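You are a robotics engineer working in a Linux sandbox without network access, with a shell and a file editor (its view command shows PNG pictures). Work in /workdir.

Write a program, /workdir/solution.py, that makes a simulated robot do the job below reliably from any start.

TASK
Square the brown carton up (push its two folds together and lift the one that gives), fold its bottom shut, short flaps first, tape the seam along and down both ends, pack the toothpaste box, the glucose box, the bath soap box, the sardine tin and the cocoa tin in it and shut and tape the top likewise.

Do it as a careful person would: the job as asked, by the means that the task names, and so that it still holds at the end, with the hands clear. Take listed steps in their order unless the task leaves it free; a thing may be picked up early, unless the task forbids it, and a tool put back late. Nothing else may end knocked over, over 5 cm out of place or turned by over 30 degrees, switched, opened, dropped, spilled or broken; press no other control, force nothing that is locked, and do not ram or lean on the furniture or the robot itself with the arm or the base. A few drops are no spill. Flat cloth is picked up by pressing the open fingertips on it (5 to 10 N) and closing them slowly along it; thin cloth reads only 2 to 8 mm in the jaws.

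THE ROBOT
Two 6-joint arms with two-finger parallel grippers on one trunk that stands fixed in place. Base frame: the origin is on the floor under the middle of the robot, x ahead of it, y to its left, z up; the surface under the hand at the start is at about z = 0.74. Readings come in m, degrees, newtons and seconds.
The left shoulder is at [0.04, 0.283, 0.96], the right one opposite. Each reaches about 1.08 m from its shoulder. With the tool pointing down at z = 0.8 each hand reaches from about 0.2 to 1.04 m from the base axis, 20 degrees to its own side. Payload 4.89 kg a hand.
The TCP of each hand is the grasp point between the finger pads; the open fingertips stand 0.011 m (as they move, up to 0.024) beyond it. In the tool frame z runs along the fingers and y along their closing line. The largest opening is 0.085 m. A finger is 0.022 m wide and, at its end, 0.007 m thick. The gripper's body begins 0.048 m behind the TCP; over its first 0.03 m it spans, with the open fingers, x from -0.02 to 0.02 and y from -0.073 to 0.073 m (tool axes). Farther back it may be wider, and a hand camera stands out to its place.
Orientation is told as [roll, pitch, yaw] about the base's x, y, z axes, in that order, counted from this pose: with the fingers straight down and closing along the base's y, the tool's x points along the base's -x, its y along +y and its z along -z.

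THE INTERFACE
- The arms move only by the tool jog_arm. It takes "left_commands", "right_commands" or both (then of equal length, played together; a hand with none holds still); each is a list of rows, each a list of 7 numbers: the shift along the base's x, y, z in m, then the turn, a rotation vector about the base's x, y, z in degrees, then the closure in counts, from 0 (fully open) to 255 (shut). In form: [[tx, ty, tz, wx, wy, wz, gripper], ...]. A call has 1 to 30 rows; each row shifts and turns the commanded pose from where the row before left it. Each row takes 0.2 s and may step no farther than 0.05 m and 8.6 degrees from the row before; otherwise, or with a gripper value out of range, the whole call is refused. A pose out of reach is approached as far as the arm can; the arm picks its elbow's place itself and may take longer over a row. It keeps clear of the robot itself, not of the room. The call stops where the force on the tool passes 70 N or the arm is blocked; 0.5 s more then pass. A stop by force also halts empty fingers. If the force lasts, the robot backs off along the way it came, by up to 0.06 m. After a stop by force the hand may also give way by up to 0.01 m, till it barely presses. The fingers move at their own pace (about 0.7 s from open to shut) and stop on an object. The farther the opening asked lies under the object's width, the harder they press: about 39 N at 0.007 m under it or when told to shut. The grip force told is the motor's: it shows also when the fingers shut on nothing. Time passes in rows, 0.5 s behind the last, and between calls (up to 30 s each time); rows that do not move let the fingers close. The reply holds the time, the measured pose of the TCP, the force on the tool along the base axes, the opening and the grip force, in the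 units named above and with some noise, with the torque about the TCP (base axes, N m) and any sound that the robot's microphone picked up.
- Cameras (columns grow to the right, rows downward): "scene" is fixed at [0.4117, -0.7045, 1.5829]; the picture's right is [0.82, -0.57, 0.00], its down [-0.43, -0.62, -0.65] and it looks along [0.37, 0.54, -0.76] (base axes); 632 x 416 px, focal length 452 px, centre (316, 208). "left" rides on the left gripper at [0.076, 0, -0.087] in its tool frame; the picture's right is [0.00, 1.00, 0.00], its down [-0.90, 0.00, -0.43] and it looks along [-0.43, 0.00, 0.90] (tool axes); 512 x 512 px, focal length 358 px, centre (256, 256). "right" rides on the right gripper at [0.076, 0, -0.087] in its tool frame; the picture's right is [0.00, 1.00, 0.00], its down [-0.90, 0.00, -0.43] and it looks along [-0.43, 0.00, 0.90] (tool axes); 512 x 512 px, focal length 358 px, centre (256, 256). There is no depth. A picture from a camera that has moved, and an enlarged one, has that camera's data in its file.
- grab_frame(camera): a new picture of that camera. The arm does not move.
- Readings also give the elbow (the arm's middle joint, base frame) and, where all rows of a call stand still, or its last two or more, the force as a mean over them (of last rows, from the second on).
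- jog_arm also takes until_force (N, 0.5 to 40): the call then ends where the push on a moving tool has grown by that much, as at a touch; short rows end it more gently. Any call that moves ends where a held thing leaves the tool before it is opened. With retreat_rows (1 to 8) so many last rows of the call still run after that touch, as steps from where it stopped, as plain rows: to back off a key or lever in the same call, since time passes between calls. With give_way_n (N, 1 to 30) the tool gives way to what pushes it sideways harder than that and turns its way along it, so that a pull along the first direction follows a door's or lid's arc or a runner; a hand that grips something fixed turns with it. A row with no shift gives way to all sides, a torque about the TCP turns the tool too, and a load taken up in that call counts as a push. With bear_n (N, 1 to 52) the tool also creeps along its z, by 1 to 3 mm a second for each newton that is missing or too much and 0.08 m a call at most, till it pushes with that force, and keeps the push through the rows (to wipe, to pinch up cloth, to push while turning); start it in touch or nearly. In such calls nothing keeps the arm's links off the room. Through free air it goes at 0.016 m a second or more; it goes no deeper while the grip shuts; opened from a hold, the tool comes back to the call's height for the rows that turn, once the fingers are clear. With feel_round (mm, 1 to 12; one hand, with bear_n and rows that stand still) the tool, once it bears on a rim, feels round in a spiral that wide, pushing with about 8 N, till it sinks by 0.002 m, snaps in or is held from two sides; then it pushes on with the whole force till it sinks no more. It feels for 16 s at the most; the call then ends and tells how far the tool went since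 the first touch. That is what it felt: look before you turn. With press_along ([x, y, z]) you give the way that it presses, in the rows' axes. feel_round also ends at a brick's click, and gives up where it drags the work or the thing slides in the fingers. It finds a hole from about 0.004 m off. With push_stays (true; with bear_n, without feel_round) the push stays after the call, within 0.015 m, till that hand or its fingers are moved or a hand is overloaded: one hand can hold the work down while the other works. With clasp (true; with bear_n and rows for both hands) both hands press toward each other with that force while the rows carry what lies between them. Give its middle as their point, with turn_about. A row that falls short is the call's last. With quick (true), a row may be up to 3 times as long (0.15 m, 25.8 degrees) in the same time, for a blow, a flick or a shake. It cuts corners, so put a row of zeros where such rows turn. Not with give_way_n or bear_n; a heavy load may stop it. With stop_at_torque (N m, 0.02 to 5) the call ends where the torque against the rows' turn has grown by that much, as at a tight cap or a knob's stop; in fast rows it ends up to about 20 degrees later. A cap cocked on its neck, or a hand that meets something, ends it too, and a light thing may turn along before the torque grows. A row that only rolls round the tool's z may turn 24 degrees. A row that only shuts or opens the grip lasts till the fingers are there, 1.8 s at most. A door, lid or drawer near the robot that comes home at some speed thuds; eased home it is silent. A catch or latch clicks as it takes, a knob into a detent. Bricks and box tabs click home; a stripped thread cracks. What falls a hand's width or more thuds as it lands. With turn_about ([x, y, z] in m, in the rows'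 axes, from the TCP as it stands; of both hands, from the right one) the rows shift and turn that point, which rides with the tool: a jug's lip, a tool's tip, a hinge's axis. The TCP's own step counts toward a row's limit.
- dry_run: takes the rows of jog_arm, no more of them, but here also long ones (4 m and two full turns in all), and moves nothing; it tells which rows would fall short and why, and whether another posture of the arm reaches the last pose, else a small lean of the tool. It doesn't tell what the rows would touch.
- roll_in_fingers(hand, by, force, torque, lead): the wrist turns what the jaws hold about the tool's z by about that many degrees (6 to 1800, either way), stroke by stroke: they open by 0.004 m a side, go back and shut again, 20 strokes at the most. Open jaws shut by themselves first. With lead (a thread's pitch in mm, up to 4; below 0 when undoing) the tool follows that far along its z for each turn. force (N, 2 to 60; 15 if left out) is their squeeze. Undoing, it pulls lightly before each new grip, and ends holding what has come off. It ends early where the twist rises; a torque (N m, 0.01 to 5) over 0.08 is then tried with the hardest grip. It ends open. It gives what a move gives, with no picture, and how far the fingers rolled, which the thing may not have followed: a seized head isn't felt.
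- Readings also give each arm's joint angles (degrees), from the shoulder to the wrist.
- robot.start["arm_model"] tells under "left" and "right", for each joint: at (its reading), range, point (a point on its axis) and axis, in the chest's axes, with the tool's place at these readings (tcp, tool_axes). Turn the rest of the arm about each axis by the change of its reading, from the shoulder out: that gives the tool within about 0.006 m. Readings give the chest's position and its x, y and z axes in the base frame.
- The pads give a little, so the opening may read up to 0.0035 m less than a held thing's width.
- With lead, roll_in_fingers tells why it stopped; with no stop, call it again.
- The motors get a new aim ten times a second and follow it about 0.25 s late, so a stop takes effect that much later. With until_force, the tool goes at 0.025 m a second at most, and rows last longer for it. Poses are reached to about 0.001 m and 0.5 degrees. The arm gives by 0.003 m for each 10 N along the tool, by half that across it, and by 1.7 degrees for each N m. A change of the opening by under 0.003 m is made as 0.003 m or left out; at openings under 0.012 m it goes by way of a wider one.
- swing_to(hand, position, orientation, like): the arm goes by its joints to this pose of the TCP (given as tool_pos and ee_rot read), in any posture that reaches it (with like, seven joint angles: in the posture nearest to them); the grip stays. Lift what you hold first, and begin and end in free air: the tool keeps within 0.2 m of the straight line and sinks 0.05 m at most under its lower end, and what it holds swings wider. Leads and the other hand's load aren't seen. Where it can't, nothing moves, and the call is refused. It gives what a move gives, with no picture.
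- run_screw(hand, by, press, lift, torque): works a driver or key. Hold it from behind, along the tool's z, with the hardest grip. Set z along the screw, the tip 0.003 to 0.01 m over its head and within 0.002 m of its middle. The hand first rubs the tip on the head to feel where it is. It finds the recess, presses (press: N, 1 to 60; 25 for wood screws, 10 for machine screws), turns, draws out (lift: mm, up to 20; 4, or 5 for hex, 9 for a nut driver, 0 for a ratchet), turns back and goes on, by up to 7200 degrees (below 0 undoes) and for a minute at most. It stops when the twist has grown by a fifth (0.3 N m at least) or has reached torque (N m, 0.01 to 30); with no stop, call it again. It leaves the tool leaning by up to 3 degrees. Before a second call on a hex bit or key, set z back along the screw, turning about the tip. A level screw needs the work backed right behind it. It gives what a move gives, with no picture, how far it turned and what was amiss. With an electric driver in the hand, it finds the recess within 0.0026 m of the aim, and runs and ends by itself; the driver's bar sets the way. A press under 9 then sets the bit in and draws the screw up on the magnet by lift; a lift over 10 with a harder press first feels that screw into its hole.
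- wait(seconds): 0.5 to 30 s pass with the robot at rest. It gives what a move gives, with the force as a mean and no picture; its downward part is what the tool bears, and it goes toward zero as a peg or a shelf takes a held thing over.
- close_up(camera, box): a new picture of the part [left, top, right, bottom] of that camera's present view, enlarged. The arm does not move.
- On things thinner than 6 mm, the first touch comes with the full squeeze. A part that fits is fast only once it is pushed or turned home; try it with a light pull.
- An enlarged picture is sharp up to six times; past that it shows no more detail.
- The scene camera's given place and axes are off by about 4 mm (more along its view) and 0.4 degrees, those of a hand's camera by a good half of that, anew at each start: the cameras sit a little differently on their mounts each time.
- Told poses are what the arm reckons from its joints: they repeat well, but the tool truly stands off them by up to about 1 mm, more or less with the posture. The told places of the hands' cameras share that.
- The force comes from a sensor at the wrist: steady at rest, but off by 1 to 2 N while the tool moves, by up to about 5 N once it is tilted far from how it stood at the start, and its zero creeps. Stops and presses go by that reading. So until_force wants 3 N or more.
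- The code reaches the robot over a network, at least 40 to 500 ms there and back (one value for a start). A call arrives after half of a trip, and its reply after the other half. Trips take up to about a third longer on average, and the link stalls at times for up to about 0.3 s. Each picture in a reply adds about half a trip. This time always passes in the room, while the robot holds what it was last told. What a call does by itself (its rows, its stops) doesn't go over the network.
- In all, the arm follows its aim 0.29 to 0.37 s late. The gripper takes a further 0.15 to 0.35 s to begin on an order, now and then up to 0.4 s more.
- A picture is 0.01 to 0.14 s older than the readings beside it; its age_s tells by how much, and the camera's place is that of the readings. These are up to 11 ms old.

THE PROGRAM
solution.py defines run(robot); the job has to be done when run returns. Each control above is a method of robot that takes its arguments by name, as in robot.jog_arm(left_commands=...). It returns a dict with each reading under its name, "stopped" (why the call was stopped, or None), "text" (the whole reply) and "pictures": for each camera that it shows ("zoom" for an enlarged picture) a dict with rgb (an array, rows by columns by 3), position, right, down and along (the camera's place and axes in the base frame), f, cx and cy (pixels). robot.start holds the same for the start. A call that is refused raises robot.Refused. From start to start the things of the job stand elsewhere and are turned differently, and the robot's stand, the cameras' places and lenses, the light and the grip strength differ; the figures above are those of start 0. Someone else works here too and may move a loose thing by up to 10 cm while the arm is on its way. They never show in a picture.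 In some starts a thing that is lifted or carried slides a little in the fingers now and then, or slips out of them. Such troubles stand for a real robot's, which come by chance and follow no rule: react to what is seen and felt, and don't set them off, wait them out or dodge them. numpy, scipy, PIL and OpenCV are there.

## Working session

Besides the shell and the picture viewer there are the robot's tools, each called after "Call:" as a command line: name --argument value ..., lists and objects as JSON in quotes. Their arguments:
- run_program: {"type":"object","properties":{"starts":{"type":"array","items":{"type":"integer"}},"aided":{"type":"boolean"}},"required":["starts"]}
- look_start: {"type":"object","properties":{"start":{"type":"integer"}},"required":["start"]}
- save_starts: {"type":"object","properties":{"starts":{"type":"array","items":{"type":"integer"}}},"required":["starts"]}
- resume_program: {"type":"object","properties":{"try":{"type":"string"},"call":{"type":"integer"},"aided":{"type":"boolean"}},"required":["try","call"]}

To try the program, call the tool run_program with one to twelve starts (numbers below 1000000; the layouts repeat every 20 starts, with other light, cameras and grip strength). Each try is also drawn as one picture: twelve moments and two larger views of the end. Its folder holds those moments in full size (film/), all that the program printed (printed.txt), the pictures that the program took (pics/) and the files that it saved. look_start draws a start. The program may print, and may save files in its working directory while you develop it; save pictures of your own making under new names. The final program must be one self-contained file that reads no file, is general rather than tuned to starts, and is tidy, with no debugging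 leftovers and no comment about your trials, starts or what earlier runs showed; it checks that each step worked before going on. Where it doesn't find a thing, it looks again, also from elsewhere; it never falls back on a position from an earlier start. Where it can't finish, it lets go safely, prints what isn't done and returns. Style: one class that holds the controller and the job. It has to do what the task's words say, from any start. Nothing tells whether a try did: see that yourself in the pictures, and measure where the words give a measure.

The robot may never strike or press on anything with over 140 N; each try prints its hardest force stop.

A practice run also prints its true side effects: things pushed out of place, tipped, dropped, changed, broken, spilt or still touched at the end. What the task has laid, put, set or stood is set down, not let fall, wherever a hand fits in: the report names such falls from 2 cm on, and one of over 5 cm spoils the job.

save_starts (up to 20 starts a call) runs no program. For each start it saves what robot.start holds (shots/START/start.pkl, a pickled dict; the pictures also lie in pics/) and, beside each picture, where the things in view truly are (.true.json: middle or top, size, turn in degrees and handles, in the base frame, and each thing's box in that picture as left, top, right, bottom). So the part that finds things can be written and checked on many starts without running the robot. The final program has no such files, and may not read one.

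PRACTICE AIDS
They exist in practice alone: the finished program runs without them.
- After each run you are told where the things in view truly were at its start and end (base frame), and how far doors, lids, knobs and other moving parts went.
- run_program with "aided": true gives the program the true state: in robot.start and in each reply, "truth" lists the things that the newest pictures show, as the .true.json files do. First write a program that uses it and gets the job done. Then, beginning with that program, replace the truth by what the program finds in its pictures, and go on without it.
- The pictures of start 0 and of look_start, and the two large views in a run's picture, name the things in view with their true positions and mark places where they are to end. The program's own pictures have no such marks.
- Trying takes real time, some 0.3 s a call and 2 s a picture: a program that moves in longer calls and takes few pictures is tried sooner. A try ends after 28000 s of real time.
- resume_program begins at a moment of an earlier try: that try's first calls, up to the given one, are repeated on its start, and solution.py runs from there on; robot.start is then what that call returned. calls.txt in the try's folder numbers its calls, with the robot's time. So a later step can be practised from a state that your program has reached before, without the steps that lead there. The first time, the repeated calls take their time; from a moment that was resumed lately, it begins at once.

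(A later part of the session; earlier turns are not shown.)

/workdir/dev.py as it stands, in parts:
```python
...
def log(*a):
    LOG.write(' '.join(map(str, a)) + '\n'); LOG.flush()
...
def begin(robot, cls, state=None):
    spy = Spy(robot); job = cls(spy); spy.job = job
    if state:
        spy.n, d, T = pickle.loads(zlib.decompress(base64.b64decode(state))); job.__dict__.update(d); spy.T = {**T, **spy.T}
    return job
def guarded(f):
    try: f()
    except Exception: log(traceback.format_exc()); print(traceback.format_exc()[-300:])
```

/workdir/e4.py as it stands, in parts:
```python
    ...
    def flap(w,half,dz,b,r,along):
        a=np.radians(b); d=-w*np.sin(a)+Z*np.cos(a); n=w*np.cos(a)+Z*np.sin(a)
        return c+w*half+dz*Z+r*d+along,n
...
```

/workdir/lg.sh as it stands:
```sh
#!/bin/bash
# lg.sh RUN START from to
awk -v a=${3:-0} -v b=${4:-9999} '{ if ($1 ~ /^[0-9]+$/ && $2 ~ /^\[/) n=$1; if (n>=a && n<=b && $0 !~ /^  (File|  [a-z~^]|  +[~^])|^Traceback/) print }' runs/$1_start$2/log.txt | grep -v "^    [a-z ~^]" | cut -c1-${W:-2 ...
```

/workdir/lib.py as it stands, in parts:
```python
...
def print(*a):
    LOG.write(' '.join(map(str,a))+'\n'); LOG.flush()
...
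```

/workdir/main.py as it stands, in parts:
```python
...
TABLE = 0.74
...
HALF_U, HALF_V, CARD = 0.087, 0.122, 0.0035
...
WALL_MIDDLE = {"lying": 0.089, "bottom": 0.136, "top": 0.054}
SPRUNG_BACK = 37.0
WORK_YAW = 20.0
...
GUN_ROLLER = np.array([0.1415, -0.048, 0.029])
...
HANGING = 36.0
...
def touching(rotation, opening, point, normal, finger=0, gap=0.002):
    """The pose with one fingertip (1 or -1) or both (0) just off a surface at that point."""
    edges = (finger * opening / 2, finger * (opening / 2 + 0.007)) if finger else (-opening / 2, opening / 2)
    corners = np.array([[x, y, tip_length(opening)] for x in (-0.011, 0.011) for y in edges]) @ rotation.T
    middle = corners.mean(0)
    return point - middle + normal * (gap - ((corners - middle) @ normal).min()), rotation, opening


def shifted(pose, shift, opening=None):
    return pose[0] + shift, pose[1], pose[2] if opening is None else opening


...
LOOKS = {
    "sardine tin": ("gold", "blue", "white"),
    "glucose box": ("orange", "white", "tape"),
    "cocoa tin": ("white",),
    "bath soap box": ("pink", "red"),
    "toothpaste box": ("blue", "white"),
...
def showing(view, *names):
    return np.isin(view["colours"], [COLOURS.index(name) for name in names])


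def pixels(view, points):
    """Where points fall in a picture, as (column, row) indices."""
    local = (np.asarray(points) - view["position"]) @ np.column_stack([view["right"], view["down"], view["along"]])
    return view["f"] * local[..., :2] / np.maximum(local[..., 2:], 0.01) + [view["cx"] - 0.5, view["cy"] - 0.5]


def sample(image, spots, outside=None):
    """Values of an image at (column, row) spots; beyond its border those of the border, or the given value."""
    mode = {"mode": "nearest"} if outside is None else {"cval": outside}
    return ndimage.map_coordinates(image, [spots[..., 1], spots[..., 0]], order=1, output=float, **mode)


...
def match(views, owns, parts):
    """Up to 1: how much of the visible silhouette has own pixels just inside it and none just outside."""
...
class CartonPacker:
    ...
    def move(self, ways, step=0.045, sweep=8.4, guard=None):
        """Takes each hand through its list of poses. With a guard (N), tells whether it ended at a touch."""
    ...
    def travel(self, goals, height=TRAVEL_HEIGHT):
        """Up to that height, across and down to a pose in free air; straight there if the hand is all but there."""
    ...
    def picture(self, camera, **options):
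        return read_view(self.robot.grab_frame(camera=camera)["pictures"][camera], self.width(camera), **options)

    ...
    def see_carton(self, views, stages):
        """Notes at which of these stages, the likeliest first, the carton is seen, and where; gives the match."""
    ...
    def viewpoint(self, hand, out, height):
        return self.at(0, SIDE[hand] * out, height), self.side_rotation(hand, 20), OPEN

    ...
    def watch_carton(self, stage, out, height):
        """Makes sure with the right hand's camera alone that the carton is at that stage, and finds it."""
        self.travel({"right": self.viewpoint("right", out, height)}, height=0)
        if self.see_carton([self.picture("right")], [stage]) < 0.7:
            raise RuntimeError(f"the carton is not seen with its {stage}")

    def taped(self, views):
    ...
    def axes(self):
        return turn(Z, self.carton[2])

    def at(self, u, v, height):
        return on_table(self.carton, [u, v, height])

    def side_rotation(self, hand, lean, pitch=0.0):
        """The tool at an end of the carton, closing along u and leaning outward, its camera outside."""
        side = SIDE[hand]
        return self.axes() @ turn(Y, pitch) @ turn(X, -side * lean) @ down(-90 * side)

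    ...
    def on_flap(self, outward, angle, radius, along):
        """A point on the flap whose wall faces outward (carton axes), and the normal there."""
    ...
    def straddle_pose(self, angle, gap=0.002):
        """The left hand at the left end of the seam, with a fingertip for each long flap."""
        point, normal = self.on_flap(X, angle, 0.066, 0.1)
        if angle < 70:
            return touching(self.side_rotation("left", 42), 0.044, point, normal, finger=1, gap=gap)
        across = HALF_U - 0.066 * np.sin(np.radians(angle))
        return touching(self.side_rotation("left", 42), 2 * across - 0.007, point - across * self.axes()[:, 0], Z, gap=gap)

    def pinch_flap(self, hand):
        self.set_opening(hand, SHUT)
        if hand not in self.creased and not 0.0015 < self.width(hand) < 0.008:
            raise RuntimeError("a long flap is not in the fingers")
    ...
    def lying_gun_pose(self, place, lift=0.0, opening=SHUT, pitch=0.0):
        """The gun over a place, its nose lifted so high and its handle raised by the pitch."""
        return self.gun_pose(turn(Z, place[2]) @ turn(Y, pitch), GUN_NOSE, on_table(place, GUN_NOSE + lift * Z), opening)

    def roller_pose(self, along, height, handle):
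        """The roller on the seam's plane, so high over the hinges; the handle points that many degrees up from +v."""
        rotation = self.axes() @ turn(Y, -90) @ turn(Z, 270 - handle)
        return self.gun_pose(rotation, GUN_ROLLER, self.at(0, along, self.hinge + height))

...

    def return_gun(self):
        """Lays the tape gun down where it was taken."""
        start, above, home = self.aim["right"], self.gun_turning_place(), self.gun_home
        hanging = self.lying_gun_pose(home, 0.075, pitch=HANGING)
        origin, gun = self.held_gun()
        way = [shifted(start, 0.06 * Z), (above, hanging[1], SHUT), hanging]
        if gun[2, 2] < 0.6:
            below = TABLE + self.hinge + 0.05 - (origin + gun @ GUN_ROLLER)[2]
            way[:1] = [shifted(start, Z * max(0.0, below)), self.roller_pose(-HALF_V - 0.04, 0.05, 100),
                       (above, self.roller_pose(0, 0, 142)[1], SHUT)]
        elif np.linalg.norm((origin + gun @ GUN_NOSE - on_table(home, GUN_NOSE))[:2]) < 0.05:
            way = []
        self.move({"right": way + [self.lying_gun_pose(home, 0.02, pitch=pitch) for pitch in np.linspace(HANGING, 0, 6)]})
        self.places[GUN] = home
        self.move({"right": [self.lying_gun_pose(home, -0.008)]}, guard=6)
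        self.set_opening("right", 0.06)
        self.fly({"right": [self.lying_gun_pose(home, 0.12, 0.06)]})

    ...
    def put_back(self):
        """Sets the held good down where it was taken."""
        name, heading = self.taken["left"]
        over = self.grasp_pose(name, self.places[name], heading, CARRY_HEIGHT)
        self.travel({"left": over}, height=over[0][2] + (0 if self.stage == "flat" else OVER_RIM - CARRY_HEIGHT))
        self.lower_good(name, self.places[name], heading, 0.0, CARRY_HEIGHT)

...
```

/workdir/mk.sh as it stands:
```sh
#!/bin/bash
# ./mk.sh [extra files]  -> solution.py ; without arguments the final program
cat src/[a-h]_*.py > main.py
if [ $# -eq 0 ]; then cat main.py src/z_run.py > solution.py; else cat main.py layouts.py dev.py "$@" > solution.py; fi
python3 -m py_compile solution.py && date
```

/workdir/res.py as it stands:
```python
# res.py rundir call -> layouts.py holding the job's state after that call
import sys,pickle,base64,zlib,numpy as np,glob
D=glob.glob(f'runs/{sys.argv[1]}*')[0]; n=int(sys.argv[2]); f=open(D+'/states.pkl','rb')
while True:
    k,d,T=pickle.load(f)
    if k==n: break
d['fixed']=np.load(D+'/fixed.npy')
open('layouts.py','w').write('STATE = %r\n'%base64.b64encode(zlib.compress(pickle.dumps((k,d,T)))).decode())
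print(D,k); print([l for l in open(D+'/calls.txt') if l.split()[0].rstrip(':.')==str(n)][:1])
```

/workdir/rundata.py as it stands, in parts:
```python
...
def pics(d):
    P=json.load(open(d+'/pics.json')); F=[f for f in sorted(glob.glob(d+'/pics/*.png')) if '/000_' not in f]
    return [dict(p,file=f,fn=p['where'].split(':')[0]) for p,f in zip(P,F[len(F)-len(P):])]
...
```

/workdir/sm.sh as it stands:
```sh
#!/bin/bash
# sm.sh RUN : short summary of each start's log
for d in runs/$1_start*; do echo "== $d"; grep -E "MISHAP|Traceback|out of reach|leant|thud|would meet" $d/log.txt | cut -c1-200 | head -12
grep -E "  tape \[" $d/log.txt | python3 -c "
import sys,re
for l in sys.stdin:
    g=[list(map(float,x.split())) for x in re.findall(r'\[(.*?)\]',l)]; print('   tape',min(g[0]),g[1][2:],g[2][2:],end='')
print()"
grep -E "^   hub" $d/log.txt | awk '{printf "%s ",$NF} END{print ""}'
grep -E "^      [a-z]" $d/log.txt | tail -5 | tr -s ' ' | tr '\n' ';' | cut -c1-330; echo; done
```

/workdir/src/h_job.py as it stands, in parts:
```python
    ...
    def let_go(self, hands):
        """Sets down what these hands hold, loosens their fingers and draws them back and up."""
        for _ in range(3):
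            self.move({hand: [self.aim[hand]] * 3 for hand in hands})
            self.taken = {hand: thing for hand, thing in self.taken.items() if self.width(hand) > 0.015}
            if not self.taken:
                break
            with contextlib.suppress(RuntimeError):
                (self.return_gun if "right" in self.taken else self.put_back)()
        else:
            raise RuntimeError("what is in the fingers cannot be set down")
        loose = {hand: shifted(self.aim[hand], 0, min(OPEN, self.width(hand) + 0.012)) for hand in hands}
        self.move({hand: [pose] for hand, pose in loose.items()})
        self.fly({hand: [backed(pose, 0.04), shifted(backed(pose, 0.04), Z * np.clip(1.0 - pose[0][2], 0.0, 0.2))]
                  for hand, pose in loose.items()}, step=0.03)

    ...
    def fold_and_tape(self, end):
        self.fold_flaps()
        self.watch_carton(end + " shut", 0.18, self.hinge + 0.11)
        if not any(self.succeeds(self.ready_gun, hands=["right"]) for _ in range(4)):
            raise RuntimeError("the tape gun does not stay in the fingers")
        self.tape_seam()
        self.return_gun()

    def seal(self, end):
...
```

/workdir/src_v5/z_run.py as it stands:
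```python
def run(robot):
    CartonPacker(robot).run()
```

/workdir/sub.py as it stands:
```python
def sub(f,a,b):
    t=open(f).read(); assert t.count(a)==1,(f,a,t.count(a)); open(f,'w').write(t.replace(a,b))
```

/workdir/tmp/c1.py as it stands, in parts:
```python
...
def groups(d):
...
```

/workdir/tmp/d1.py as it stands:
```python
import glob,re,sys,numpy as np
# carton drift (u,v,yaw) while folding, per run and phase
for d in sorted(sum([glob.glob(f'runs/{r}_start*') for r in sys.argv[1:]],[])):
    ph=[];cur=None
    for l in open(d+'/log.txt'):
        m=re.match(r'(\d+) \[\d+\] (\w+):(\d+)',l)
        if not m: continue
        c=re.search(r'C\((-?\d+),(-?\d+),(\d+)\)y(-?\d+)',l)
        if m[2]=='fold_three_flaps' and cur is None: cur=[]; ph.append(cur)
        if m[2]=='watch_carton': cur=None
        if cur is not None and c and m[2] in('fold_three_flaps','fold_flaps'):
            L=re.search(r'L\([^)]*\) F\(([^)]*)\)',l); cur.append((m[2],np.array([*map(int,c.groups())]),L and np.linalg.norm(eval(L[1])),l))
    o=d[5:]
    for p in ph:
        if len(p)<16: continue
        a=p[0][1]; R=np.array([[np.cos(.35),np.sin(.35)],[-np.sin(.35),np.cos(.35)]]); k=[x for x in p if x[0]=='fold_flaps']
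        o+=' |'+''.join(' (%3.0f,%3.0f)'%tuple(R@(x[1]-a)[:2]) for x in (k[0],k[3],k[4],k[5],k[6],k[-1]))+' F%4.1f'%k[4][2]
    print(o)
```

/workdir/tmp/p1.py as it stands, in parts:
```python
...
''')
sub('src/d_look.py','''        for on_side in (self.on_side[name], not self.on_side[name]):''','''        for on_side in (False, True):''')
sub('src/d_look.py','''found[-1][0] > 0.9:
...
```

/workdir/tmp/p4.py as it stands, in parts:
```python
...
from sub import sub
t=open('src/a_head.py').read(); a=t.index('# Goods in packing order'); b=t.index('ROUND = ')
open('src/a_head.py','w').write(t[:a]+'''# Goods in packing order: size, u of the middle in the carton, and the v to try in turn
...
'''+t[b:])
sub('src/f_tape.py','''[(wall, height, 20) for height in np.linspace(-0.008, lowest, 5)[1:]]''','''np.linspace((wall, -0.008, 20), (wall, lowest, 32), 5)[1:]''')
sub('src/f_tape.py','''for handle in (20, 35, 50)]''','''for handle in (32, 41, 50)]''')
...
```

View /workdir/tmp/m.png

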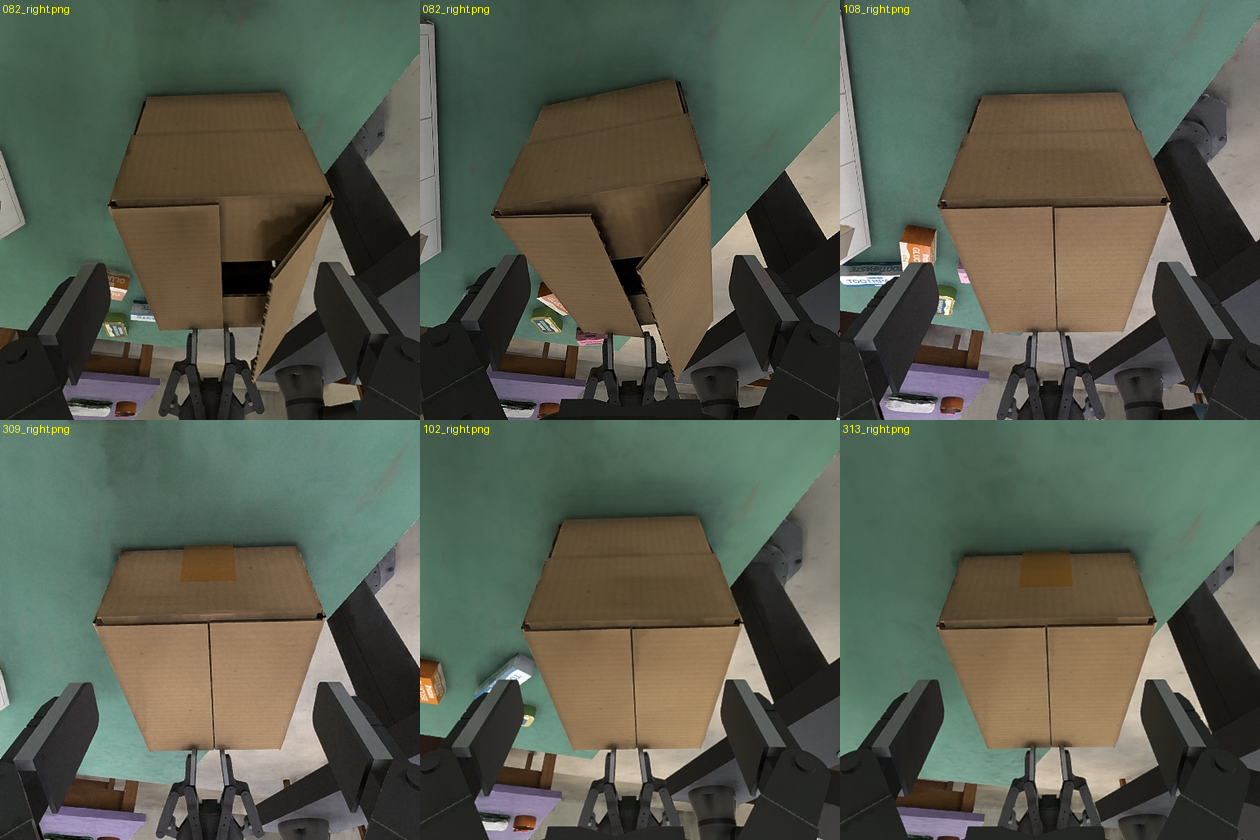

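```bash
cd /workdir; python3 - <<'E'
from sub import sub
sub('src/e_carton.py','''        """The left hand at the left end of the seam, with a fingertip for each long flap."""
        point, normal = self.on_flap(X, angle, 0.066, 0.1)
        if angle < 70:
            return touching(self.side_rotation("left", 42), 0.044, point, normal, finger=1, gap=gap)
        across = HALF_U - 0.066 * np.sin(np.radians(angle))
        return touching(self.side_rotation("left", 42), 2 * across - 0.007, point - across * self.axes()[:, 0], Z, gap=gap)
''','''        """The left hand at the left end of the seam, with a fingertip for each long flap.

        While it pushes the far flap alone it works toward that hinge, so that the carton does not slide.
        """
        u = self.axes()[:, 0]
        point, normal = self.on_flap(X, angle, np.interp(angle, [22, 68, 90], [0.065, 0.062, 0.068]), 0.1)
        point += gap * normal
        opening = min(0.06, 2 * (point - self.at(0, 0, 0)) @ u)
        return touching(self.side_rotation("left", 42), opening, point - opening / 2 * u, Z, gap=0)
''')
sub('src/a_head.py','SPRUNG_BACK = 37.0','SPRUNG_BACK = 43.0')
sub('src/d_look.py','''        """Makes sure with the right hand's camera alone that the carton is at that stage, and finds it."""
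        self.travel({"right": self.viewpoint("right", out, height)}, height=0)
        if self.see_carton([self.picture("right")], [stage]) < 0.7:
            raise RuntimeError(f"the carton is not seen with its {stage}")
''','''        """Finds the carton at that stage with the right hand's camera alone; gives the picture."""
        self.travel({"right": self.viewpoint("right", out, height)}, height=0)
        view = self.picture("right")
        if self.see_carton([view], [stage]) < 0.7:
            raise RuntimeError(f"the carton is not seen with its {stage}")
        return view

    def flaps_shut(self, view):
        """Whether both long flaps cover the gap between the short ones."""
        gap = [self.at(u, v, self.hinge) for u in (-0.025, -0.012, 0.012, 0.025) for v in np.linspace(-0.025, 0.025, 8)]
        return sample(showing(view, *LOOKS["carton"]), pixels(view, gap)).mean() > 0.85
''')
sub('src/h_job.py','''        self.watch_carton(end + " shut", 0.18, self.hinge + 0.11)
''','''        if not self.flaps_shut(self.watch_carton(end + " shut", 0.18, self.hinge + 0.11)):
            raise RuntimeError("a long flap has sprung back")
''')
sub('src/f_tape.py','''    def return_gun(self):
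        """Lays the tape gun down where it was taken."""''','''    def return_gun(self, guard=None):
        """Lays the tape gun down where it was taken, on a way that clears flaps that have sprung back."""''')
sub('src/f_tape.py','''            below = TABLE + self.hinge + 0.05 - (origin + gun @ GUN_ROLLER)[2]
            way[:1] = [shifted(start, Z * max(0.0, below)), self.roller_pose(-HALF_V - 0.04, 0.05, 100),''','''            below = TABLE + self.hinge + 0.085 - (origin + gun @ GUN_ROLLER)[2]
            way[:1] = [shifted(start, Z * max(0.0, below)), self.roller_pose(-HALF_V - 0.04, 0.085, 100),''')
sub('src/f_tape.py','''        self.move({"right": way + [self.lying_gun_pose(home, 0.02, pitch=pitch) for pitch in np.linspace(HANGING, 0, 6)]})
''','''        way += [self.lying_gun_pose(home, 0.02, pitch=pitch) for pitch in np.linspace(HANGING, 0, 6)]
        if self.move({"right": way}, guard=guard):
            raise RuntimeError("the tape gun met something on its way back")
''')
sub('src/h_job.py','''                (self.return_gun if "right" in self.taken else self.put_back)()
        else:
            raise RuntimeError("what is in the fingers cannot be set down")
''','''                if "right" in self.taken:
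                    self.return_gun(guard=25)
                else:
                    self.put_back()
        for hand in self.taken:
            self.move({hand: [shifted(self.aim[hand], (TABLE - self.aim[hand][0][2]) * Z)]}, guard=5)
        self.taken = {}
''')
E
./mk.sh; cat > tmp/s1.py <<'E'
import sys; sys.path.insert(0,'/workdir')
import glob,numpy as np,rundata
from main import *
class J(CartonPacker):
    def __init__(s): pass
for d in sorted(glob.glob('runs/03[16]_start*')+glob.glob('runs/029_start*')):
    P=rundata.pics(d); o=[]
    for i,p in enumerate(P):
        if p['fn']=='watch_carton' and i+1<len(P) and P[i+1]['fn'] in('find_thing','look_over') and P[i+1]['camera']=='right':
            j=J(); j.carton=np.array(P[i+1]['carton']); j.hinge=p['hinge']; view=rundata.view(p)
            gap=[j.at(u,v,j.hinge) for u in (-0.025,-0.012,0.012,0.025) for v in np.linspace(-0.025,0.025,8)]
            o.append(round(sample(showing(view,*LOOKS['carton']),pixels(view,gap)).mean(),2))
    print(d[5:],*o,end='; ')
E
python3 tmp/s1.py
cat > x_seal.py <<'E'
def run(robot):
    job = begin(robot, Aided, STATE)
    def go():
        if SKIP:
            fold = job.fold_flaps
            def once():
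                job.creased = {'left', 'right'}; del job.__dict__['fold_flaps']
            job.robot.dump = lambda: None
            job.fold_flaps = once
        job.seal('bottom')
    guarded(go)
SKIP = False
E
python3 res.py 036_start76 40; ./mk.sh x_seal.py
```

```text
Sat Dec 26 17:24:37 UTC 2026
029_start40 1.0 1.0; 029_start43 1.0 1.0; 029_start52 1.0 1.0; 029_start53 1.0 1.0; 029_start54 1.0 1.0; 029_start55 1.0 1.0 1.0; 029_start57 1.0 1.0 1.0 1.0; 029_start59 1.0; 031_start41 1.0 1.0; 031_start60 1.0 1.0; 031_start62 1.0 1.0; 031_start63 1.0 1.0; 031_start64 1.0 1.0; 031_start65 1.0 1.0; 031_start66 1.0 1.0; 031_start67 1.0 1.0; 036_start61 1.0 1.0; 036_start68 1.0 1.0; 036_start69 1.0 1.0; 036_start70 1.0 1.0; 036_start71 1.0 1.0; 036_start72 1.0 1.0; 036_start73 0.5; 036_start74 1.0 1.0; 036_start75 1.0 1.0; 036_start76 0.75; 036_start77 1.0 1.0; 036_start78 1.0 1.0; runs/036_start76 40
['40 73.4 s grab_frame\n']
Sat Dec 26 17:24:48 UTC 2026
```

```bash
cd /workdir; sed -i 's/pixels(view, gap)).mean() > 0.85/pixels(view, gap)).mean() > 0.9/' src/d_look.py; ./mk.sh x_seal.py
```

```text
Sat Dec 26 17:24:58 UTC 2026
```

Call:
resume_program --try "runs/036_start76" --call 40 --aided true

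```text
start 76: the program ran to its end; ended at 255 s after 91 calls; force stops 0; side effects: none; picture: runs/037_start76/film.png
truly, at the start (base frame, m): toothpaste box middle [0.758, 0.179, 0.757], turned 50.0 degrees; brown carton inside top [0.47, -0.087, 0.828], turned -90.0 degrees; glucose box middle [0.612, 0.161, 0.76], turned 138.0 degrees; bath soap box middle [0.483, 0.36, 0.756], turned 28.0 degrees; sardine tin middle [0.62, 0.312, 0.753], turned -60.0 degrees; cocoa tin middle [0.497, 0.132, 0.762], turned -100.0 degrees; brown carton back top flap middle [0.609, -0.256, 0.752], turned to 0.0 degrees (shut 90.0, open 0.0); brown carton back wall middle [0.515, -0.257, 0.752], turned to 178.0 degrees (shut 90.0, open 0.0); brown carton front top flap middle [0.608, -0.086, 0.742], turned to 0.0 degrees (shut 90.0, open 0.0); brown carton left top flap middle [0.604, -0.051, 0.749], turned to 0.0 degrees (shut 90.0, open 0.0); brown carton left wall middle [0.514, -0.052, 0.749], turned to 2.0 degrees (shut 90.0, open 0.0); brown carton back bottom flap middle [0.421, -0.258, 0.752], turned to 0.0 degrees (shut 90.0, open 0.0); brown carton front bottom flap middle [0.42, -0.088, 0.742], turned to 0.0 degrees (shut 90.0, open 0.0); brown carton left bottom flap middle [0.424, -0.053, 0.749], turned to 0.0 degrees (shut 90.0, open 0.0); carton leaflet middle [0.945, -0.128, 0.873], turned -94.0 degrees; red tape gun middle [0.617, -0.514, 0.769], turned -2.0 degrees
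truly, at the end (base frame, m): brown carton middle [0.499, -0.238, 0.876], turned -70.0 degrees; toothpaste box middle [0.758, 0.179, 0.757], turned 50.0 degrees; brown carton inside top [0.581, -0.209, 0.921], turned -70.0 degrees; glucose box middle [0.612, 0.161, 0.76], turned 138.0 degrees; bath soap box middle [0.483, 0.36, 0.756], turned 28.0 degrees; sardine tin middle [0.62, 0.312, 0.753], turned -60.0 degrees; brown carton right bottom flap middle [0.607, -0.283, 0.923], turned to 89.9 degrees (shut 90.0, open 0.0); brown carton left bottom flap middle [0.554, -0.135, 0.923], turned to 89.9 degrees (shut 90.0, open 0.0); brown carton right wall middle [0.622, -0.324, 0.876], turned to 89.9 degrees (shut 90.0, open 0.0); brown carton left wall middle [0.539, -0.094, 0.876], turned to 89.9 degrees (shut 90.0, open 0.0); brown carton front bottom flap middle [0.54, -0.224, 0.927], turned to 90.2 degrees (shut 90.0, open 0.0); brown carton back bottom flap middle [0.622, -0.194, 0.927], turned to 90.2 degrees (shut 90.0, open 0.0); brown carton back wall middle [0.662, -0.18, 0.876], turned to 90.1 degrees (shut 90.0, open 0.0); brown carton right top flap middle [0.622, -0.324, 0.787], turned to -0.0 degrees (shut 90.0, open 0.0); brown carton left top flap middle [0.539, -0.094, 0.787], turned to -0.0 degrees (shut 90.0, open 0.0); red tape gun middle [0.617, -0.513, 0.769], turned -2.0 degrees
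truly, parts that move: brown carton back top flap turns from 90 (shut) to 0 (open) degrees: 0 at the start, -0.1 to 1.6 on the way, 1.6 at the end; brown carton back wall turns from 90 (shut) to 0 (open) degrees: 178 at the start, 45 to 178 on the way, 90.1 at the end; brown carton front top flap turns from 90 (shut) to 0 (open) degrees: 0 at the start, -0.5 to 0.5 on the way, 0 at the end; brown carton left top flap turns from 90 (shut) to 0 (open) degrees: 0 at the start, 0 to 0 on the way, -0 at the end; brown carton left wall turns from 90 (shut) to 0 (open) degrees: 2 at the start, 2 to 135 on the way, 89.9 at the end; brown carton back bottom flap turns from 90 (shut) to 0 (open) degrees: 0 at the start, -0.5 to 90.3 on the way, 90.2 at the end; brown carton front bottom flap turns from 90 (shut) to 0 (open) degrees: 0 at the start, -0.3 to 90.3 on the way, 90.2 at the end; brown carton left bottom flap turns from 90 (shut) to 0 (open) degrees: 0 at the start, 0 to 92.5 on the way, 89.9 at the end
```

```bash
cd /workdir; W=165 ./lg.sh 037 76 53 64; ./sm.sh 037; python3 tmp/d1.py 037; grep -A3 return_gun runs/037_start76/log.txt | head -4 | cut -c1-150
```

```text
53 [107] fold_flaps:827 L(582,-87,983) F(-1.9,1.3,6.3) w4 R(593,-324,954) F(1.2,0.1,2.7) w4  bbf=36 C(495,-239,876)y20t90 fbf=67 lbf=88 rbf=88
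54 [109] fold_flaps:831 L(585,-86,984) F(-1.2,1.7,4.7) w30  bbf=28 C(495,-240,876)y20t90 fbf=67 lbf=88 rbf=88
55 [112] fold_flaps:832 L(576,-90,1011) F(0.0,2.0,3.4) w61  bbf=28 C(495,-240,877)y20t90 fbf=67 lbf=88 rbf=88
56 [114] fold_flaps:833 L(538,-104,977) F(0.3,1.6,9.1) w61  bbf=63 C(495,-240,876)y20t90 fbf=67 lbf=88 rbf=88
57 [116] fold_flaps:835 L(538,-104,977) F(-0.4,0.7,9.1) w60 R(591,-324,958) F(-0.3,-0.6,0.7) w18  bbf=63 C(495,-240,877)y20t90 fbf=64 lbf=88 rbf=88
58 [119] fold_flaps:836 L(538,-104,978) F(-0.1,2.6,10.7) w62 R(614,-398,1038) F(-1.0,-0.1,0.9) w85  bbf=62 C(495,-240,876)y20t90 fbf=63 lbf=88 rbf=88
59 [121] fold_flaps:837 L(537,-102,958) F(0.1,3.4,12.0) w38  bbf=85 C(495,-240,876)y20t90 fbf=85 lbf=90 rbf=90
60 [123] fold_flaps:838 L(537,-102,952) F(-0.3,2.8,18.2) w37  bbf=90 C(495,-240,876)y20t90 fbf=90 lbf=90 rbf=90
61 [124] watch_carton:611 L(537,-102,952) F(-0.8,3.1,18.5) w37 R(639,-379,1036) F(-0.8,-0.8,0.5) w85  bbf=90 C(495,-240,876)y20t90 fbf=90 lbf=90 rbf=90
   carton bottom shut [ 0.5781 -0.2078 19.1329] q0.98 (2,2,-1)
63 [132] approach_gun:869 L(537,-102,952) F(0.0,2.2,18.0) w37 R(595,-486,1025) F(-0.5,0.3,0.0) w60  bbf=90 C(495,-240,876)y20t90 fbf=90 lbf=90 rbf=90
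64 [136] approach_gun:869 L(537,-102,952) F(-0.7,2.8,18.1) w37 R(579,-527,902) F(0.5,-0.2,-0.3) w60  bbf=90 C(495,-240,876)y20t90 fbf=90 lbf=90 rbf=90
   thing tape gun [ 0.6172 -0.5146 -1.5854]  q0.99 (0,-1,0) on
== runs/037_start76
   tape 0.56 [0.64, 0.64] [0.73, 0.71]
0.0 0.0 -1.2 

037_start76 | (  3,  1) (  1,  1) (  1,  1) (  1,  1) (  1,  1) (  1,  1) F 9.2
120 [228] return_gun:978 R(656,-603,980) F(0.0,-0.1,-3.8) w22 M0.34 g34  bbf=90 fbf=90 lbf=90
121 [235] return_gun:978 R(582,-529,824) F(-0.3,-0.3,-4.0) w22 M0.26 g34  bbf=90 btf=2 fbf=90 lbf=90
122 [236] return_gun:978 R(575,-529,800) F(0.1,0.2,-4.6) w22 M0.32 g34  bbf=90 btf=2 fbf=90 lbf=90
123 [238] return_gun:981 R(575,-529,782) F(0.5,0.2,-2.0) w22 M0.12 g34 STOP row 1 (right hand): the force on the tool changed by as much as   bbf=90 b
```

```bash
cd /workdir; sed -i 's/^SKIP = False/SKIP = True/' x_seal.py; python3 res.py 036_start76 61; ./mk.sh x_seal.py
```

```text
runs/036_start76 61
['61 126.0 s jog_arm\n']
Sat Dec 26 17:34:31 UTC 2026
```

Call:
resume_program --try "runs/036_start76" --call 61 --aided true

```text
start 76: the program ran to its end; ended at 300 s after 93 calls; force stops 0; side effects: none; picture: runs/038_start76/film.png
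truly, at the start (base frame, m): toothpaste box middle [0.758, 0.179, 0.757], turned 50.0 degrees; brown carton inside top [0.47, -0.087, 0.828], turned -90.0 degrees; glucose box middle [0.612, 0.161, 0.76], turned 138.0 degrees; bath soap box middle [0.483, 0.36, 0.756], turned 28.0 degrees; sardine tin middle [0.62, 0.312, 0.753], turned -60.0 degrees; cocoa tin middle [0.497, 0.132, 0.762], turned -100.0 degrees; brown carton back top flap middle [0.609, -0.256, 0.752], turned to 0.0 degrees (shut 90.0, open 0.0); brown carton back wall middle [0.515, -0.257, 0.752], turned to 178.0 degrees (shut 90.0, open 0.0); brown carton front top flap middle [0.608, -0.086, 0.742], turned to 0.0 degrees (shut 90.0, open 0.0); brown carton left top flap middle [0.604, -0.051, 0.749], turned to 0.0 degrees (shut 90.0, open 0.0); brown carton left wall middle [0.514, -0.052, 0.749], turned to 2.0 degrees (shut 90.0, open 0.0); brown carton back bottom flap middle [0.421, -0.258, 0.752], turned to 0.0 degrees (shut 90.0, open 0.0); brown carton front bottom flap middle [0.42, -0.088, 0.742], turned to 0.0 degrees (shut 90.0, open 0.0); brown carton left bottom flap middle [0.424, -0.053, 0.749], turned to 0.0 degrees (shut 90.0, open 0.0); carton leaflet middle [0.945, -0.128, 0.873], turned -94.0 degrees; red tape gun middle [0.617, -0.514, 0.769], turned -2.0 degrees
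truly, at the end (base frame, m): brown carton middle [0.492, -0.251, 0.876], turned -60.0 degrees; toothpaste box middle [0.758, 0.179, 0.757], turned 50.0 degrees; brown carton inside top [0.567, -0.208, 0.921], turned -60.0 degrees; glucose box middle [0.612, 0.161, 0.76], turned 138.0 degrees; bath soap box middle [0.483, 0.36, 0.756], turned 28.0 degrees; sardine tin middle [0.62, 0.312, 0.753], turned -60.0 degrees; brown carton right bottom flap middle [0.606, -0.276, 0.923], turned to 89.9 degrees (shut 90.0, open 0.0); brown carton left bottom flap middle [0.529, -0.139, 0.923], turned to 89.9 degrees (shut 90.0, open 0.0); brown carton right wall middle [0.628, -0.314, 0.876], turned to 89.9 degrees (shut 90.0, open 0.0); brown carton left wall middle [0.507, -0.102, 0.876], turned to 89.9 degrees (shut 90.0, open 0.0); brown carton back bottom flap middle [0.605, -0.186, 0.927], turned to 90.2 degrees (shut 90.0, open 0.0); brown carton front bottom flap middle [0.529, -0.229, 0.927], turned to 90.2 degrees (shut 90.0, open 0.0); brown carton back wall middle [0.643, -0.165, 0.876], turned to 90.1 degrees (shut 90.0, open 0.0); brown carton right top flap middle [0.628, -0.314, 0.787], turned to -0.0 degrees (shut 90.0, open 0.0); brown carton left top flap middle [0.507, -0.102, 0.787], turned to -0.0 degrees (shut 90.0, open 0.0); red tape gun middle [0.617, -0.511, 0.769], turned -2.0 degrees
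truly, parts that move: brown carton back top flap turns from 90 (shut) to 0 (open) degrees: 0 at the start, -1.7 to 4.6 on the way, 1.8 at the end; brown carton back wall turns from 90 (shut) to 0 (open) degrees: 178 at the start, 89.9 to 178 on the way, 90.1 at the end; brown carton front top flap turns from 90 (shut) to 0 (open) degrees: 0 at the start, -0.3 to 5.7 on the way, 0.2 at the end; brown carton left top flap turns from 90 (shut) to 0 (open) degrees: 0 at the start, 0 to 0 on the way, -0 at the end; brown carton left wall turns from 90 (shut) to 0 (open) degrees: 2 at the start, 2 to 90.1 on the way, 89.9 at the end; brown carton back bottom flap turns from 90 (shut) to 0 (open) degrees: 0 at the start, -0.3 to 90.3 on the way, 90.2 at the end; brown carton front bottom flap turns from 90 (shut) to 0 (open) degrees: 0 at the start, 0 to 90.3 on the way, 90.2 at the end; brown carton left bottom flap turns from 90 (shut) to 0 (open) degrees: 0 at the start, 0 to 93.6 on the way, 89.9 at the end
Mishap: a long flap has sprung back
```

```bash
cd /workdir; W=165 ./lg.sh 038 76 61 84; ./sm.sh 038
```

```text
62 [129] watch_carton:611 L(539,-102,957) F(-0.4,2.3,31.0) w41 R(639,-380,1036) F(-0.6,-0.5,0.7) w85  bbf=80 btf=5 C(510,-265,877)y32t90 fbf=39 lbf=89 rbf=89
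   carton bottom shut [ 0.5849 -0.2149 31.1919] q0.87 (3,3,-1)
   MISHAP RuntimeError('a long flap has sprung back')
64 [131] let_go:1316 L(539,-102,957) F(-0.1,2.1,31.0) w41 R(638,-380,1036) F(-0.6,-0.8,0.5) w85  bbf=80 btf=5 C(510,-265,877)y32t90 fbf=39 lbf=89 rbf=89
65 [132] let_go:1329 L(538,-102,948) F(1.0,1.6,14.6) w56 R(639,-380,1036) F(-0.6,-0.4,0.3) w85  bbf=90 btf=5 C(506,-262,878)y31t90 fbf=39 ftf=2 lbf=90 rbf=90
66 [134] let_go:1330 L(529,-77,1028) F(-0.1,1.9,2.7) w54 R(644,-392,1074) F(-0.6,-0.9,0.3) w85  bbf=46 C(489,-250,876)y29t90 fbf=39 lbf=87 rbf=87
67 [138] find_carton:603 L(471,-27,1120) F(0.1,1.5,1.4) w85 R(699,-403,1121) F(-1.1,-0.3,0.3) w85  bbf=46 C(489,-250,876)y29t90 fbf=39 lbf=87 rbf=87
   carton bottom shut [ 0.5658 -0.2057 28.8533] q0.90 (2,2,-0)
   tape [ 0.02  0.05  0.06  0.05  0.07 -0.15  0.12  0.06 -0.06 -0.06 -0.04 -0.02] [-0.01  0.02 -0.    0.01] [0.01 0.   0.01 0.01]
70 [142] fold_flaps:825 R(585,-325,976) F(-0.7,-1.0,0.9) w40  bbf=46 C(489,-250,876)y29t90 fbf=39 lbf=87 rbf=87
71 [144] pinch_flap:795 R(585,-324,977) F(-1.2,-1.2,3.8) w4  bbf=46 C(489,-250,876)y29t90 fbf=44 lbf=87 rbf=87
72 [147] fold_flaps:827 R(600,-317,953) F(0.0,-1.8,4.5) w4  bbf=46 C(489,-251,876)y29t90 fbf=68 lbf=88 rbf=88
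73 [151] fold_flaps:832 L(546,-89,1012) F(-1.0,2.3,3.3) w61  bbf=46 C(489,-251,876)y29t90 fbf=68 lbf=88 rbf=88
74 [153] fold_flaps:833 L(512,-107,975) F(-0.8,2.1,5.7) w61  bbf=64 C(489,-251,876)y29t90 fbf=68 lbf=88 rbf=88
75 [155] fold_flaps:835 L(512,-107,975) F(-0.6,2.2,7.8) w62 R(598,-318,957) F(-0.7,-0.9,-0.3) w18  bbf=64 C(489,-251,876)y29t90 fbf=66 lbf=88 rbf=88
76 [158] fold_flaps:836 L(512,-107,975) F(0.3,1.8,7.6) w62 R(631,-386,1036) F(-1.7,-0.8,0.2) w85  bbf=64 C(489,-251,876)y29t90 fbf=66 lbf=88 rbf=88
77 [160] fold_flaps:837 L(510,-106,957) F(-0.8,1.9,11.8) w37  bbf=86 btf=2 C(491,-250,876)y29t90 fbf=86 lbf=90 rbf=90
78 [161] fold_flaps:838 L(510,-106,952) F(-0.9,0.3,19.0) w37  bbf=90 btf=2 C(491,-250,876)y29t90 fbf=90 lbf=90 rbf=90
79 [163] watch_carton:611 L(510,-106,952) F(-0.7,1.8,20.3) w37 R(652,-363,1038) F(-1.1,-0.8,0.0) w85  bbf=90 btf=2 C(491,-250,876)y29t90 fbf=90 lbf=90 rbf=90
   carton bottom shut [ 0.5667 -0.2046 29.3503] q0.96 (1,3,0)
81 [170] approach_gun:869 L(510,-106,952) F(-1.1,2.2,20.3) w37 R(600,-479,1026) F(-0.2,-0.3,-0.3) w61  bbf=90 btf=2 C(491,-250,876)y29t90 fbf=90 lbf=90 rbf=90
82 [174] approach_gun:869 L(510,-106,952) F(-2.1,2.6,20.3) w37 R(578,-528,902) F(0.0,0.2,-0.5) w61  bbf=90 btf=2 C(491,-250,876)y29t90 fbf=90 lbf=90 rbf=90
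   thing tape gun [ 0.6171 -0.5148 -1.5851]  q0.99 (0,-1,0) on
84 [176] take_gun:933 L(510,-106,952) F(-1.4,2.3,20.1) w37 R(575,-528,820) F(0.1,0.2,0.1) w61  bbf=90 btf=2 C(491,-250,876)y29t90 fbf=90 lbf=90 rbf=90
== runs/038_start76
   MISHAP RuntimeError('a long flap has sprung back')
   tape -0.15 [-0.0, 0.01] [0.01, 0.01]   tape 0.58 [0.65, 0.63] [0.63, 0.61]
0.0 0.0 -0.9 
```

```bash
cd /workdir; cat > tmp/d2.py <<'E'
import glob,re,sys,numpy as np,collections
# per step (function), the largest carton shift within one call sequence, and largest forces
S=collections.defaultdict(list)
for d in sorted(sum([glob.glob(f'runs/{r}_start*') for r in sys.argv[1:]],[])):
    if d[5:] in('036_start73','036_start76'): continue
    segs=[];last=None;ph='flat';cur=None
    for l in open(d+'/log.txt'):
        m=re.match(r'   carton (\w+ ?[a-z]*) \[',l)
        if m: ph=m[1].strip()
        m=re.match(r'(\d+) \[\d+\] (\w+):(\d+)',l)
        if not m: continue
        fn=m[2]
        if fn in('press','roll','pinch_flap','grip_gun','swing') and cur: fn=cur['fn']
        c=re.search(r'C\((-?\d+),(-?\d+),(\d+)\)y(-?\d+)t(\d+)',l); c=np.array([*map(int,c.groups())]) if c else last
        if not cur or cur['fn']!=fn: cur=dict(fn=fn,ph=ph,c0=last,F=0,D=0,Y=0); segs.append(cur)
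        F=max([np.linalg.norm(eval(x)) for x in re.findall(r' F\(([^)]*)\)',l)]+[0]); cur['F']=max(cur['F'],F)
        if c is not None and cur['c0'] is not None: cur['D']=max(cur['D'],np.linalg.norm((c-cur['c0'])[:3])); cur['Y']=max(cur['Y'],abs((c[3]-cur['c0'][3]+90)%180-90))
        last=c
    for s in segs: S[s['ph'],s['fn']].append((s['D'],s['Y'],s['F'],d[5:8]+'/'+d.split('start')[1]))
for k,v in S.items():
    if k[1] in('tip_over','square_up','slide_flat'): print(k,'F',np.percentile([x[2] for x in v],[50,100]).round()); continue
    D=sorted(v,reverse=True); F=max(v,key=lambda x:x[2])
    if D[0][0]>3 or F[2]>24: print(*k,len(v),'D med %.0f'%np.median([x[0] for x in v]),' '.join('%.0f/%d°@%s'%(x[0],x[1],x[3]) for x in D[:3]),'F med %.0f max %.0f@%s'%(np.median([x[2] for x in v]),F[2],F[3]))
E
python3 tmp/d2.py 029 031 036; for d in runs/036_start*; do echo -n "${d:14}: "; grep -E "tape_seam:104[01]" $d/log.txt | awk '{printf "%s%s ", substr($3,13), ($0 ~ /snap/ ? "S" : "")}'; grep -o " g[0-9]* " $d/log.txt | sort | uniq -c | sort -rn | head -1; done; ./sm.sh 036 | grep -E "^   tape|^[0-9-]" | cut -c1-130 | paste - - 
```

```text
('flat', 'slide_flat') F [ 8. 11.]
('flat', 'square_up') F [33. 37.]
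('lying', 'tip_over') F [16. 22.]
bottom open fold_three_flaps 26 D med 168 262/22°@036/78 250/19°@029/40 239/20°@029/55 F med 8 max 9@036/71
bottom open fold_flaps 26 D med 7 9/2°@031/64 9/2°@036/61 8/1°@036/68 F med 18 max 25@036/75
bottom open watch_carton 26 D med 0 1/0°@036/75 1/0°@031/64 1/0°@036/71 F med 18 max 25@036/75
bottom shut approach_gun 56 D med 0 1/0°@036/75 1/0°@029/59 1/0°@031/67 F med 4 max 25@036/75
bottom shut take_gun 30 D med 0 1/0°@036/75 1/0°@031/64 1/0°@036/71 F med 18 max 25@036/75
bottom shut ready_gun 28 D med 0 1/0°@036/71 1/0°@036/78 1/0°@036/72 F med 17 max 26@036/75
bottom shut tape_seam 52 D med 2 8/2°@036/74 7/1°@036/69 4/1°@029/57 F med 19 max 27@036/75
bottom shut corner_hold 26 D med 2 5/0°@031/64 4/1°@036/68 3/0°@029/52 F med 19 max 23@036/75
bottom shut return_gun 28 D med 0 5/0°@029/59 0/0°@036/78 0/0°@036/72 F med 4 max 7@036/78
('bottom shut', 'tip_over') F [15. 19.]
('lying taped', 'tip_over') F [16. 20.]
top open fold_three_flaps 25 D med 1 4/0°@031/64 3/1°@029/53 2/0°@036/71 F med 8 max 10@029/57
top open fold_flaps 25 D med 4 6/1°@031/41 5/0°@036/75 5/0°@031/63 F med 16 max 24@029/43
top shut tape_seam 56 D med 0 4/2°@029/57 3/2°@036/74 3/1°@029/57 F med 18 max 23@029/52
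bottom shut let_go 8 D med 0 26/2°@029/55 18/2°@029/55 0/0°@029/59 F med 4 max 19@029/55
bottom shut fold_flaps 2 D med 19 21/4°@029/55 18/2°@029/55 F med 17 max 17@029/55
61: 40S 41 40 40S 41      78  g25 
68: 40S 41 40S 41      83  g39 
69: 40 40 40 40 41 40S 41      95  g42 
70: 40S 41 40S 41      89  g21 
71: 40S 41 40S 41      78  g35 
72: 40S 41 40S 41      86  g34 
73: 40 40 40 40 41      55  g23 
74: 40 40 40 40 41 40 40 40 40 41      84  g40 
75: 40S 41 40 40S 41      77  g43 
76: 40 40 40 40 41      59  g34 
77: 40S 41 40S 41      77  g41 
78: 40S 41 40S 41      74  g45 
   tape 0.61 [0.66, 0.65] [0.57, 0.54]   tape 0.56 [0.64, 0.64] [0.54, 0.52]	0.0 0.0 -1.2 0.0 0.0 -1.7 
   tape 0.65 [0.67, 0.7] [0.73, 0.7]   tape 0.63 [0.68, 0.7] [0.58, 0.57]	0.0 0.0 -1.8 0.0 0.0 -2.1 
   tape 0.58 [0.71, 0.68] [0.59, 0.57]   tape 0.54 [0.69, 0.72] [0.58, 0.56]	0.0 0.0 0.0 0.0 -1.2 0.0 0.0 -1.6 
   tape 0.58 [0.69, 0.71] [0.56, 0.56]   tape 0.52 [0.66, 0.67] [0.52, 0.51]	0.0 0.0 0.4 0.0 0.0 -0.1 
   tape 0.66 [0.71, 0.71] [0.66, 0.64]   tape 0.63 [0.63, 0.68] [0.6, 0.61]	0.0 0.0 -1.3 0.0 0.0 -1.4 
   tape 0.62 [0.65, 0.64] [0.58, 0.55]   tape 0.6 [0.63, 0.64] [0.51, 0.5]	0.0 0.0 0.3 0.0 0.0 -0.3 
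0.0 0.0 -0.5 	   tape 0.56 [0.64, 0.63] [0.54, 0.53]   tape 0.54 [0.59, 0.6] [0.58, 0.56]
0.0 0.0 -0.2 0.0 0.0 6.6 	   tape 0.65 [0.63, 0.58] [0.69, 0.67]   tape 0.64 [0.65, 0.67] [0.59, 0.57]
0.0 0.0 0.2 0.0 0.0 -0.0 	0.0 0.0 -1.2 
   tape 0.55 [0.68, 0.67] [0.49, 0.49]   tape 0.49 [0.66, 0.65] [0.54, 0.53]	0.0 0.0 -1.3 0.0 0.0 -1.3 
   tape 0.66 [0.67, 0.64] [0.67, 0.65]   tape 0.59 [0.57, 0.58] [0.62, 0.61]	0.0 0.0 0.1 0.0 0.0 0.0 0.0 0.2 
```

```bash
cd /workdir; for s in 69 74; do echo == $s; grep -n -E "heard" runs/036_start$s/log.txt | sed -E 's/ L\([^)]*\) F\([^)]*\) w[0-9]+//' | grep -E "snap" | cut -c1-150; done; n=$(grep -n "tape_seam:1030" runs/036_start74/log.txt | head -1 | cut -d: -f1); sed -n "$n,+26p" runs/036_start74/log.txt | sed -E 's/ L\([^)]*\) F\([^)]*\) w[0-9]+//; s/bbf=90|fbf=90|lbf=90|rbf=90//g' | cut -c1-130
```

```text
== 69
154:155 [275] tape_seam:1043 R(496,10,1072) F(0.6,2.4,-1.4) w22 M0.54 g42 ## heard: snap bbf=90 C(517,-249,876)y22t90 fbf=90 lbf=90 rbf=90
305:304 [608] roll:988 R(688,-494,887) F(3.2,-4.6,-2.6) w22 M1.04 g42 ## heard: snap, rip bbf=90 btf=90 C(676,-181,792)y20t90 fbf=90 ftf=90 lbf=90 ltf
339:338 [657] tape_seam:1034 R(489,40,910) F(-0.8,7.9,1.2) w22 M0.97 g42 ## heard: snap, rip bbf=90 btf=90 C(677,-181,792)y20t90 fbf=90 ftf=90 lbf=90 
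340:339 [659] tape_seam:1040 R(504,-1,946) F(-0.7,5.7,-1.5) w22 M0.95 g42 ## heard: snap bbf=90 btf=90 C(677,-181,792)y20t90 fbf=90 ftf=90 lbf=90 ltf=
== 74
114:115 [227] tape_seam:1043 R(457,-6,1072) F(1.5,-0.6,-5.1) w22 M0.25 g40 ## heard: snap bbf=90 C(479,-264,876)y22t90 fbf=90 lbf=90 rbf=90
274:272 [598] roll:988 R(649,-517,899) F(2.6,-5.3,-4.5) w22 M0.79 g40 ## heard: snap, rip bbf=90 btf=90 C(640,-200,792)y20t90 fbf=90 ftf=90 lbf=90 ltf
302:300 [644] tape_seam:1034 R(451,31,912) F(-0.3,8.2,-1.2) w22 M0.80 g40 ## heard: snap, rip bbf=90 btf=90 C(640,-200,792)y20t90 fbf=90 ftf=90 lbf=90
314:312 [662] tape_seam:1043 R(466,-7,990) F(0.8,0.8,-5.3) w22 M0.17 g40 ## heard: snap bbf=90 btf=90 C(643,-201,792)y21t90 fbf=90 ftf=90 lbf=90 ltf=9
103 [209] tape_seam:1030 R(438,46,1022) F(2.4,0.6,-4.0) w22 M0.33 g40   C(474,-260,876)y20t90   
104 [211] tape_seam:1034 R(438,46,1004) F(1.1,1.5,-4.0) w22 M0.41 g40   C(474,-260,876)y20t90   
105 [212] press:501 R(438,45,1004) F(0.0,5.4,-3.3) w22 M0.57 g40 ## heard: rip  C(474,-260,876)y20t90   
106 [213] tape_seam:1034 R(440,40,1002) F(-0.3,6.5,-2.0) w22 M0.66 g40   C(474,-260,876)y20t90   
107 [214] tape_seam:1034 R(442,35,998) F(0.5,5.7,-2.9) w22 M0.67 g40 ## heard: rip  C(474,-260,876)y20t90   
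108 [215] tape_seam:1034 R(443,29,996) F(0.1,5.8,-1.9) w22 M0.70 g40   C(474,-260,876)y20t90   
109 [216] tape_seam:1034 R(446,24,992) F(0.4,5.4,-1.9) w22 M0.69 g40   C(474,-260,876)y20t90   
110 [219] tape_seam:1040 R(461,-17,1028) F(1.2,0.5,-4.3) w22 M0.31 g39   C(474,-260,876)y20t90   
111 [220] tape_seam:1040 R(464,-27,1036) F(-0.4,7.1,-0.3) w22 M0.70 g40   C(474,-260,876)y20t90   
112 [221] tape_seam:1040 R(468,-38,1042) F(-1.2,6.9,0.1) w22 M0.72 g39   C(479,-264,876)y22t90   
113 [222] tape_seam:1040 R(471,-48,1048) F(-2.4,13.4,6.4) w22 M1.06 g40   C(478,-264,876)y22t90   
114 [225] tape_seam:1041 R(456,-4,1044) F(1.5,-0.5,-3.7) w22 M0.30 g40   C(479,-264,876)y22t90   
115 [227] tape_seam:1043 R(457,-6,1072) F(1.5,-0.6,-5.1) w22 M0.25 g40 ## heard: snap  C(479,-264,876)y22t90   
116 [230] tape_seam:1044   C(481,-263,876)y22t90   
117 [236] return_gun:967 R(639,-626,979) F(0.9,-1.1,-4.1) w22 M0.21 g39   C(481,-263,876)y22t90   
118 [243] return_gun:967 R(713,-671,799) F(0.7,-0.5,-4.2) w22 M0.30 g40   C(481,-263,876)y22t90  
119 [245] return_gun:969 R(713,-671,782) F(0.2,-1.0,-2.4) w22 M0.12 g40 STOP row 1 (right hand): the force on the tool changed by 
120 [247] return_gun:970 R(712,-671,784) F(0.4,-0.7,0.4) w60   C(481,-263,876)y22t90  
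121 [248] return_gun:971 R(712,-669,901) F(0.4,-0.3,-0.6) w60   C(481,-263,876)y22t90  
122 [250] approach_gun:859 R(713,-670,901) F(0.8,-0.3,-0.5) w60   C(481,-263,876)y22t90  
   thing tape gun [ 0.7402 -0.6349 33.7331]  q0.99 (-1,-4,1) on
124 [257] find_carton:603 R(652,-498,1112) F(0.3,-0.7,0.2) w85   C(481,-263,876)y22t90   
125 [260] find_carton:603 R(629,-435,1120) F(0.5,-1.1,0.6) w85   C(481,-263,876)y22t90   
   carton bottom shut [ 0.5621 -0.227  21.4322] q0.94 (2,3,-1)
   tape [0.56 0.59 0.61 0.64 0.66 0.69 0.72 0.74 0.74 0.71 0.67 0.69] [0.64 0.64 0.64 0.63] [0.58 0.56 0.54 0.53]
128 [265] tip_over:734 R(619,-382,879) F(0.6,-0.3,0.8) w85   C(481,-263,876)y22t90   
129 [266] tip_over:736 R(614,-365,878) F(-0.2,-1.3,0.4) w85   C(481,-263,876)y22t90   
```

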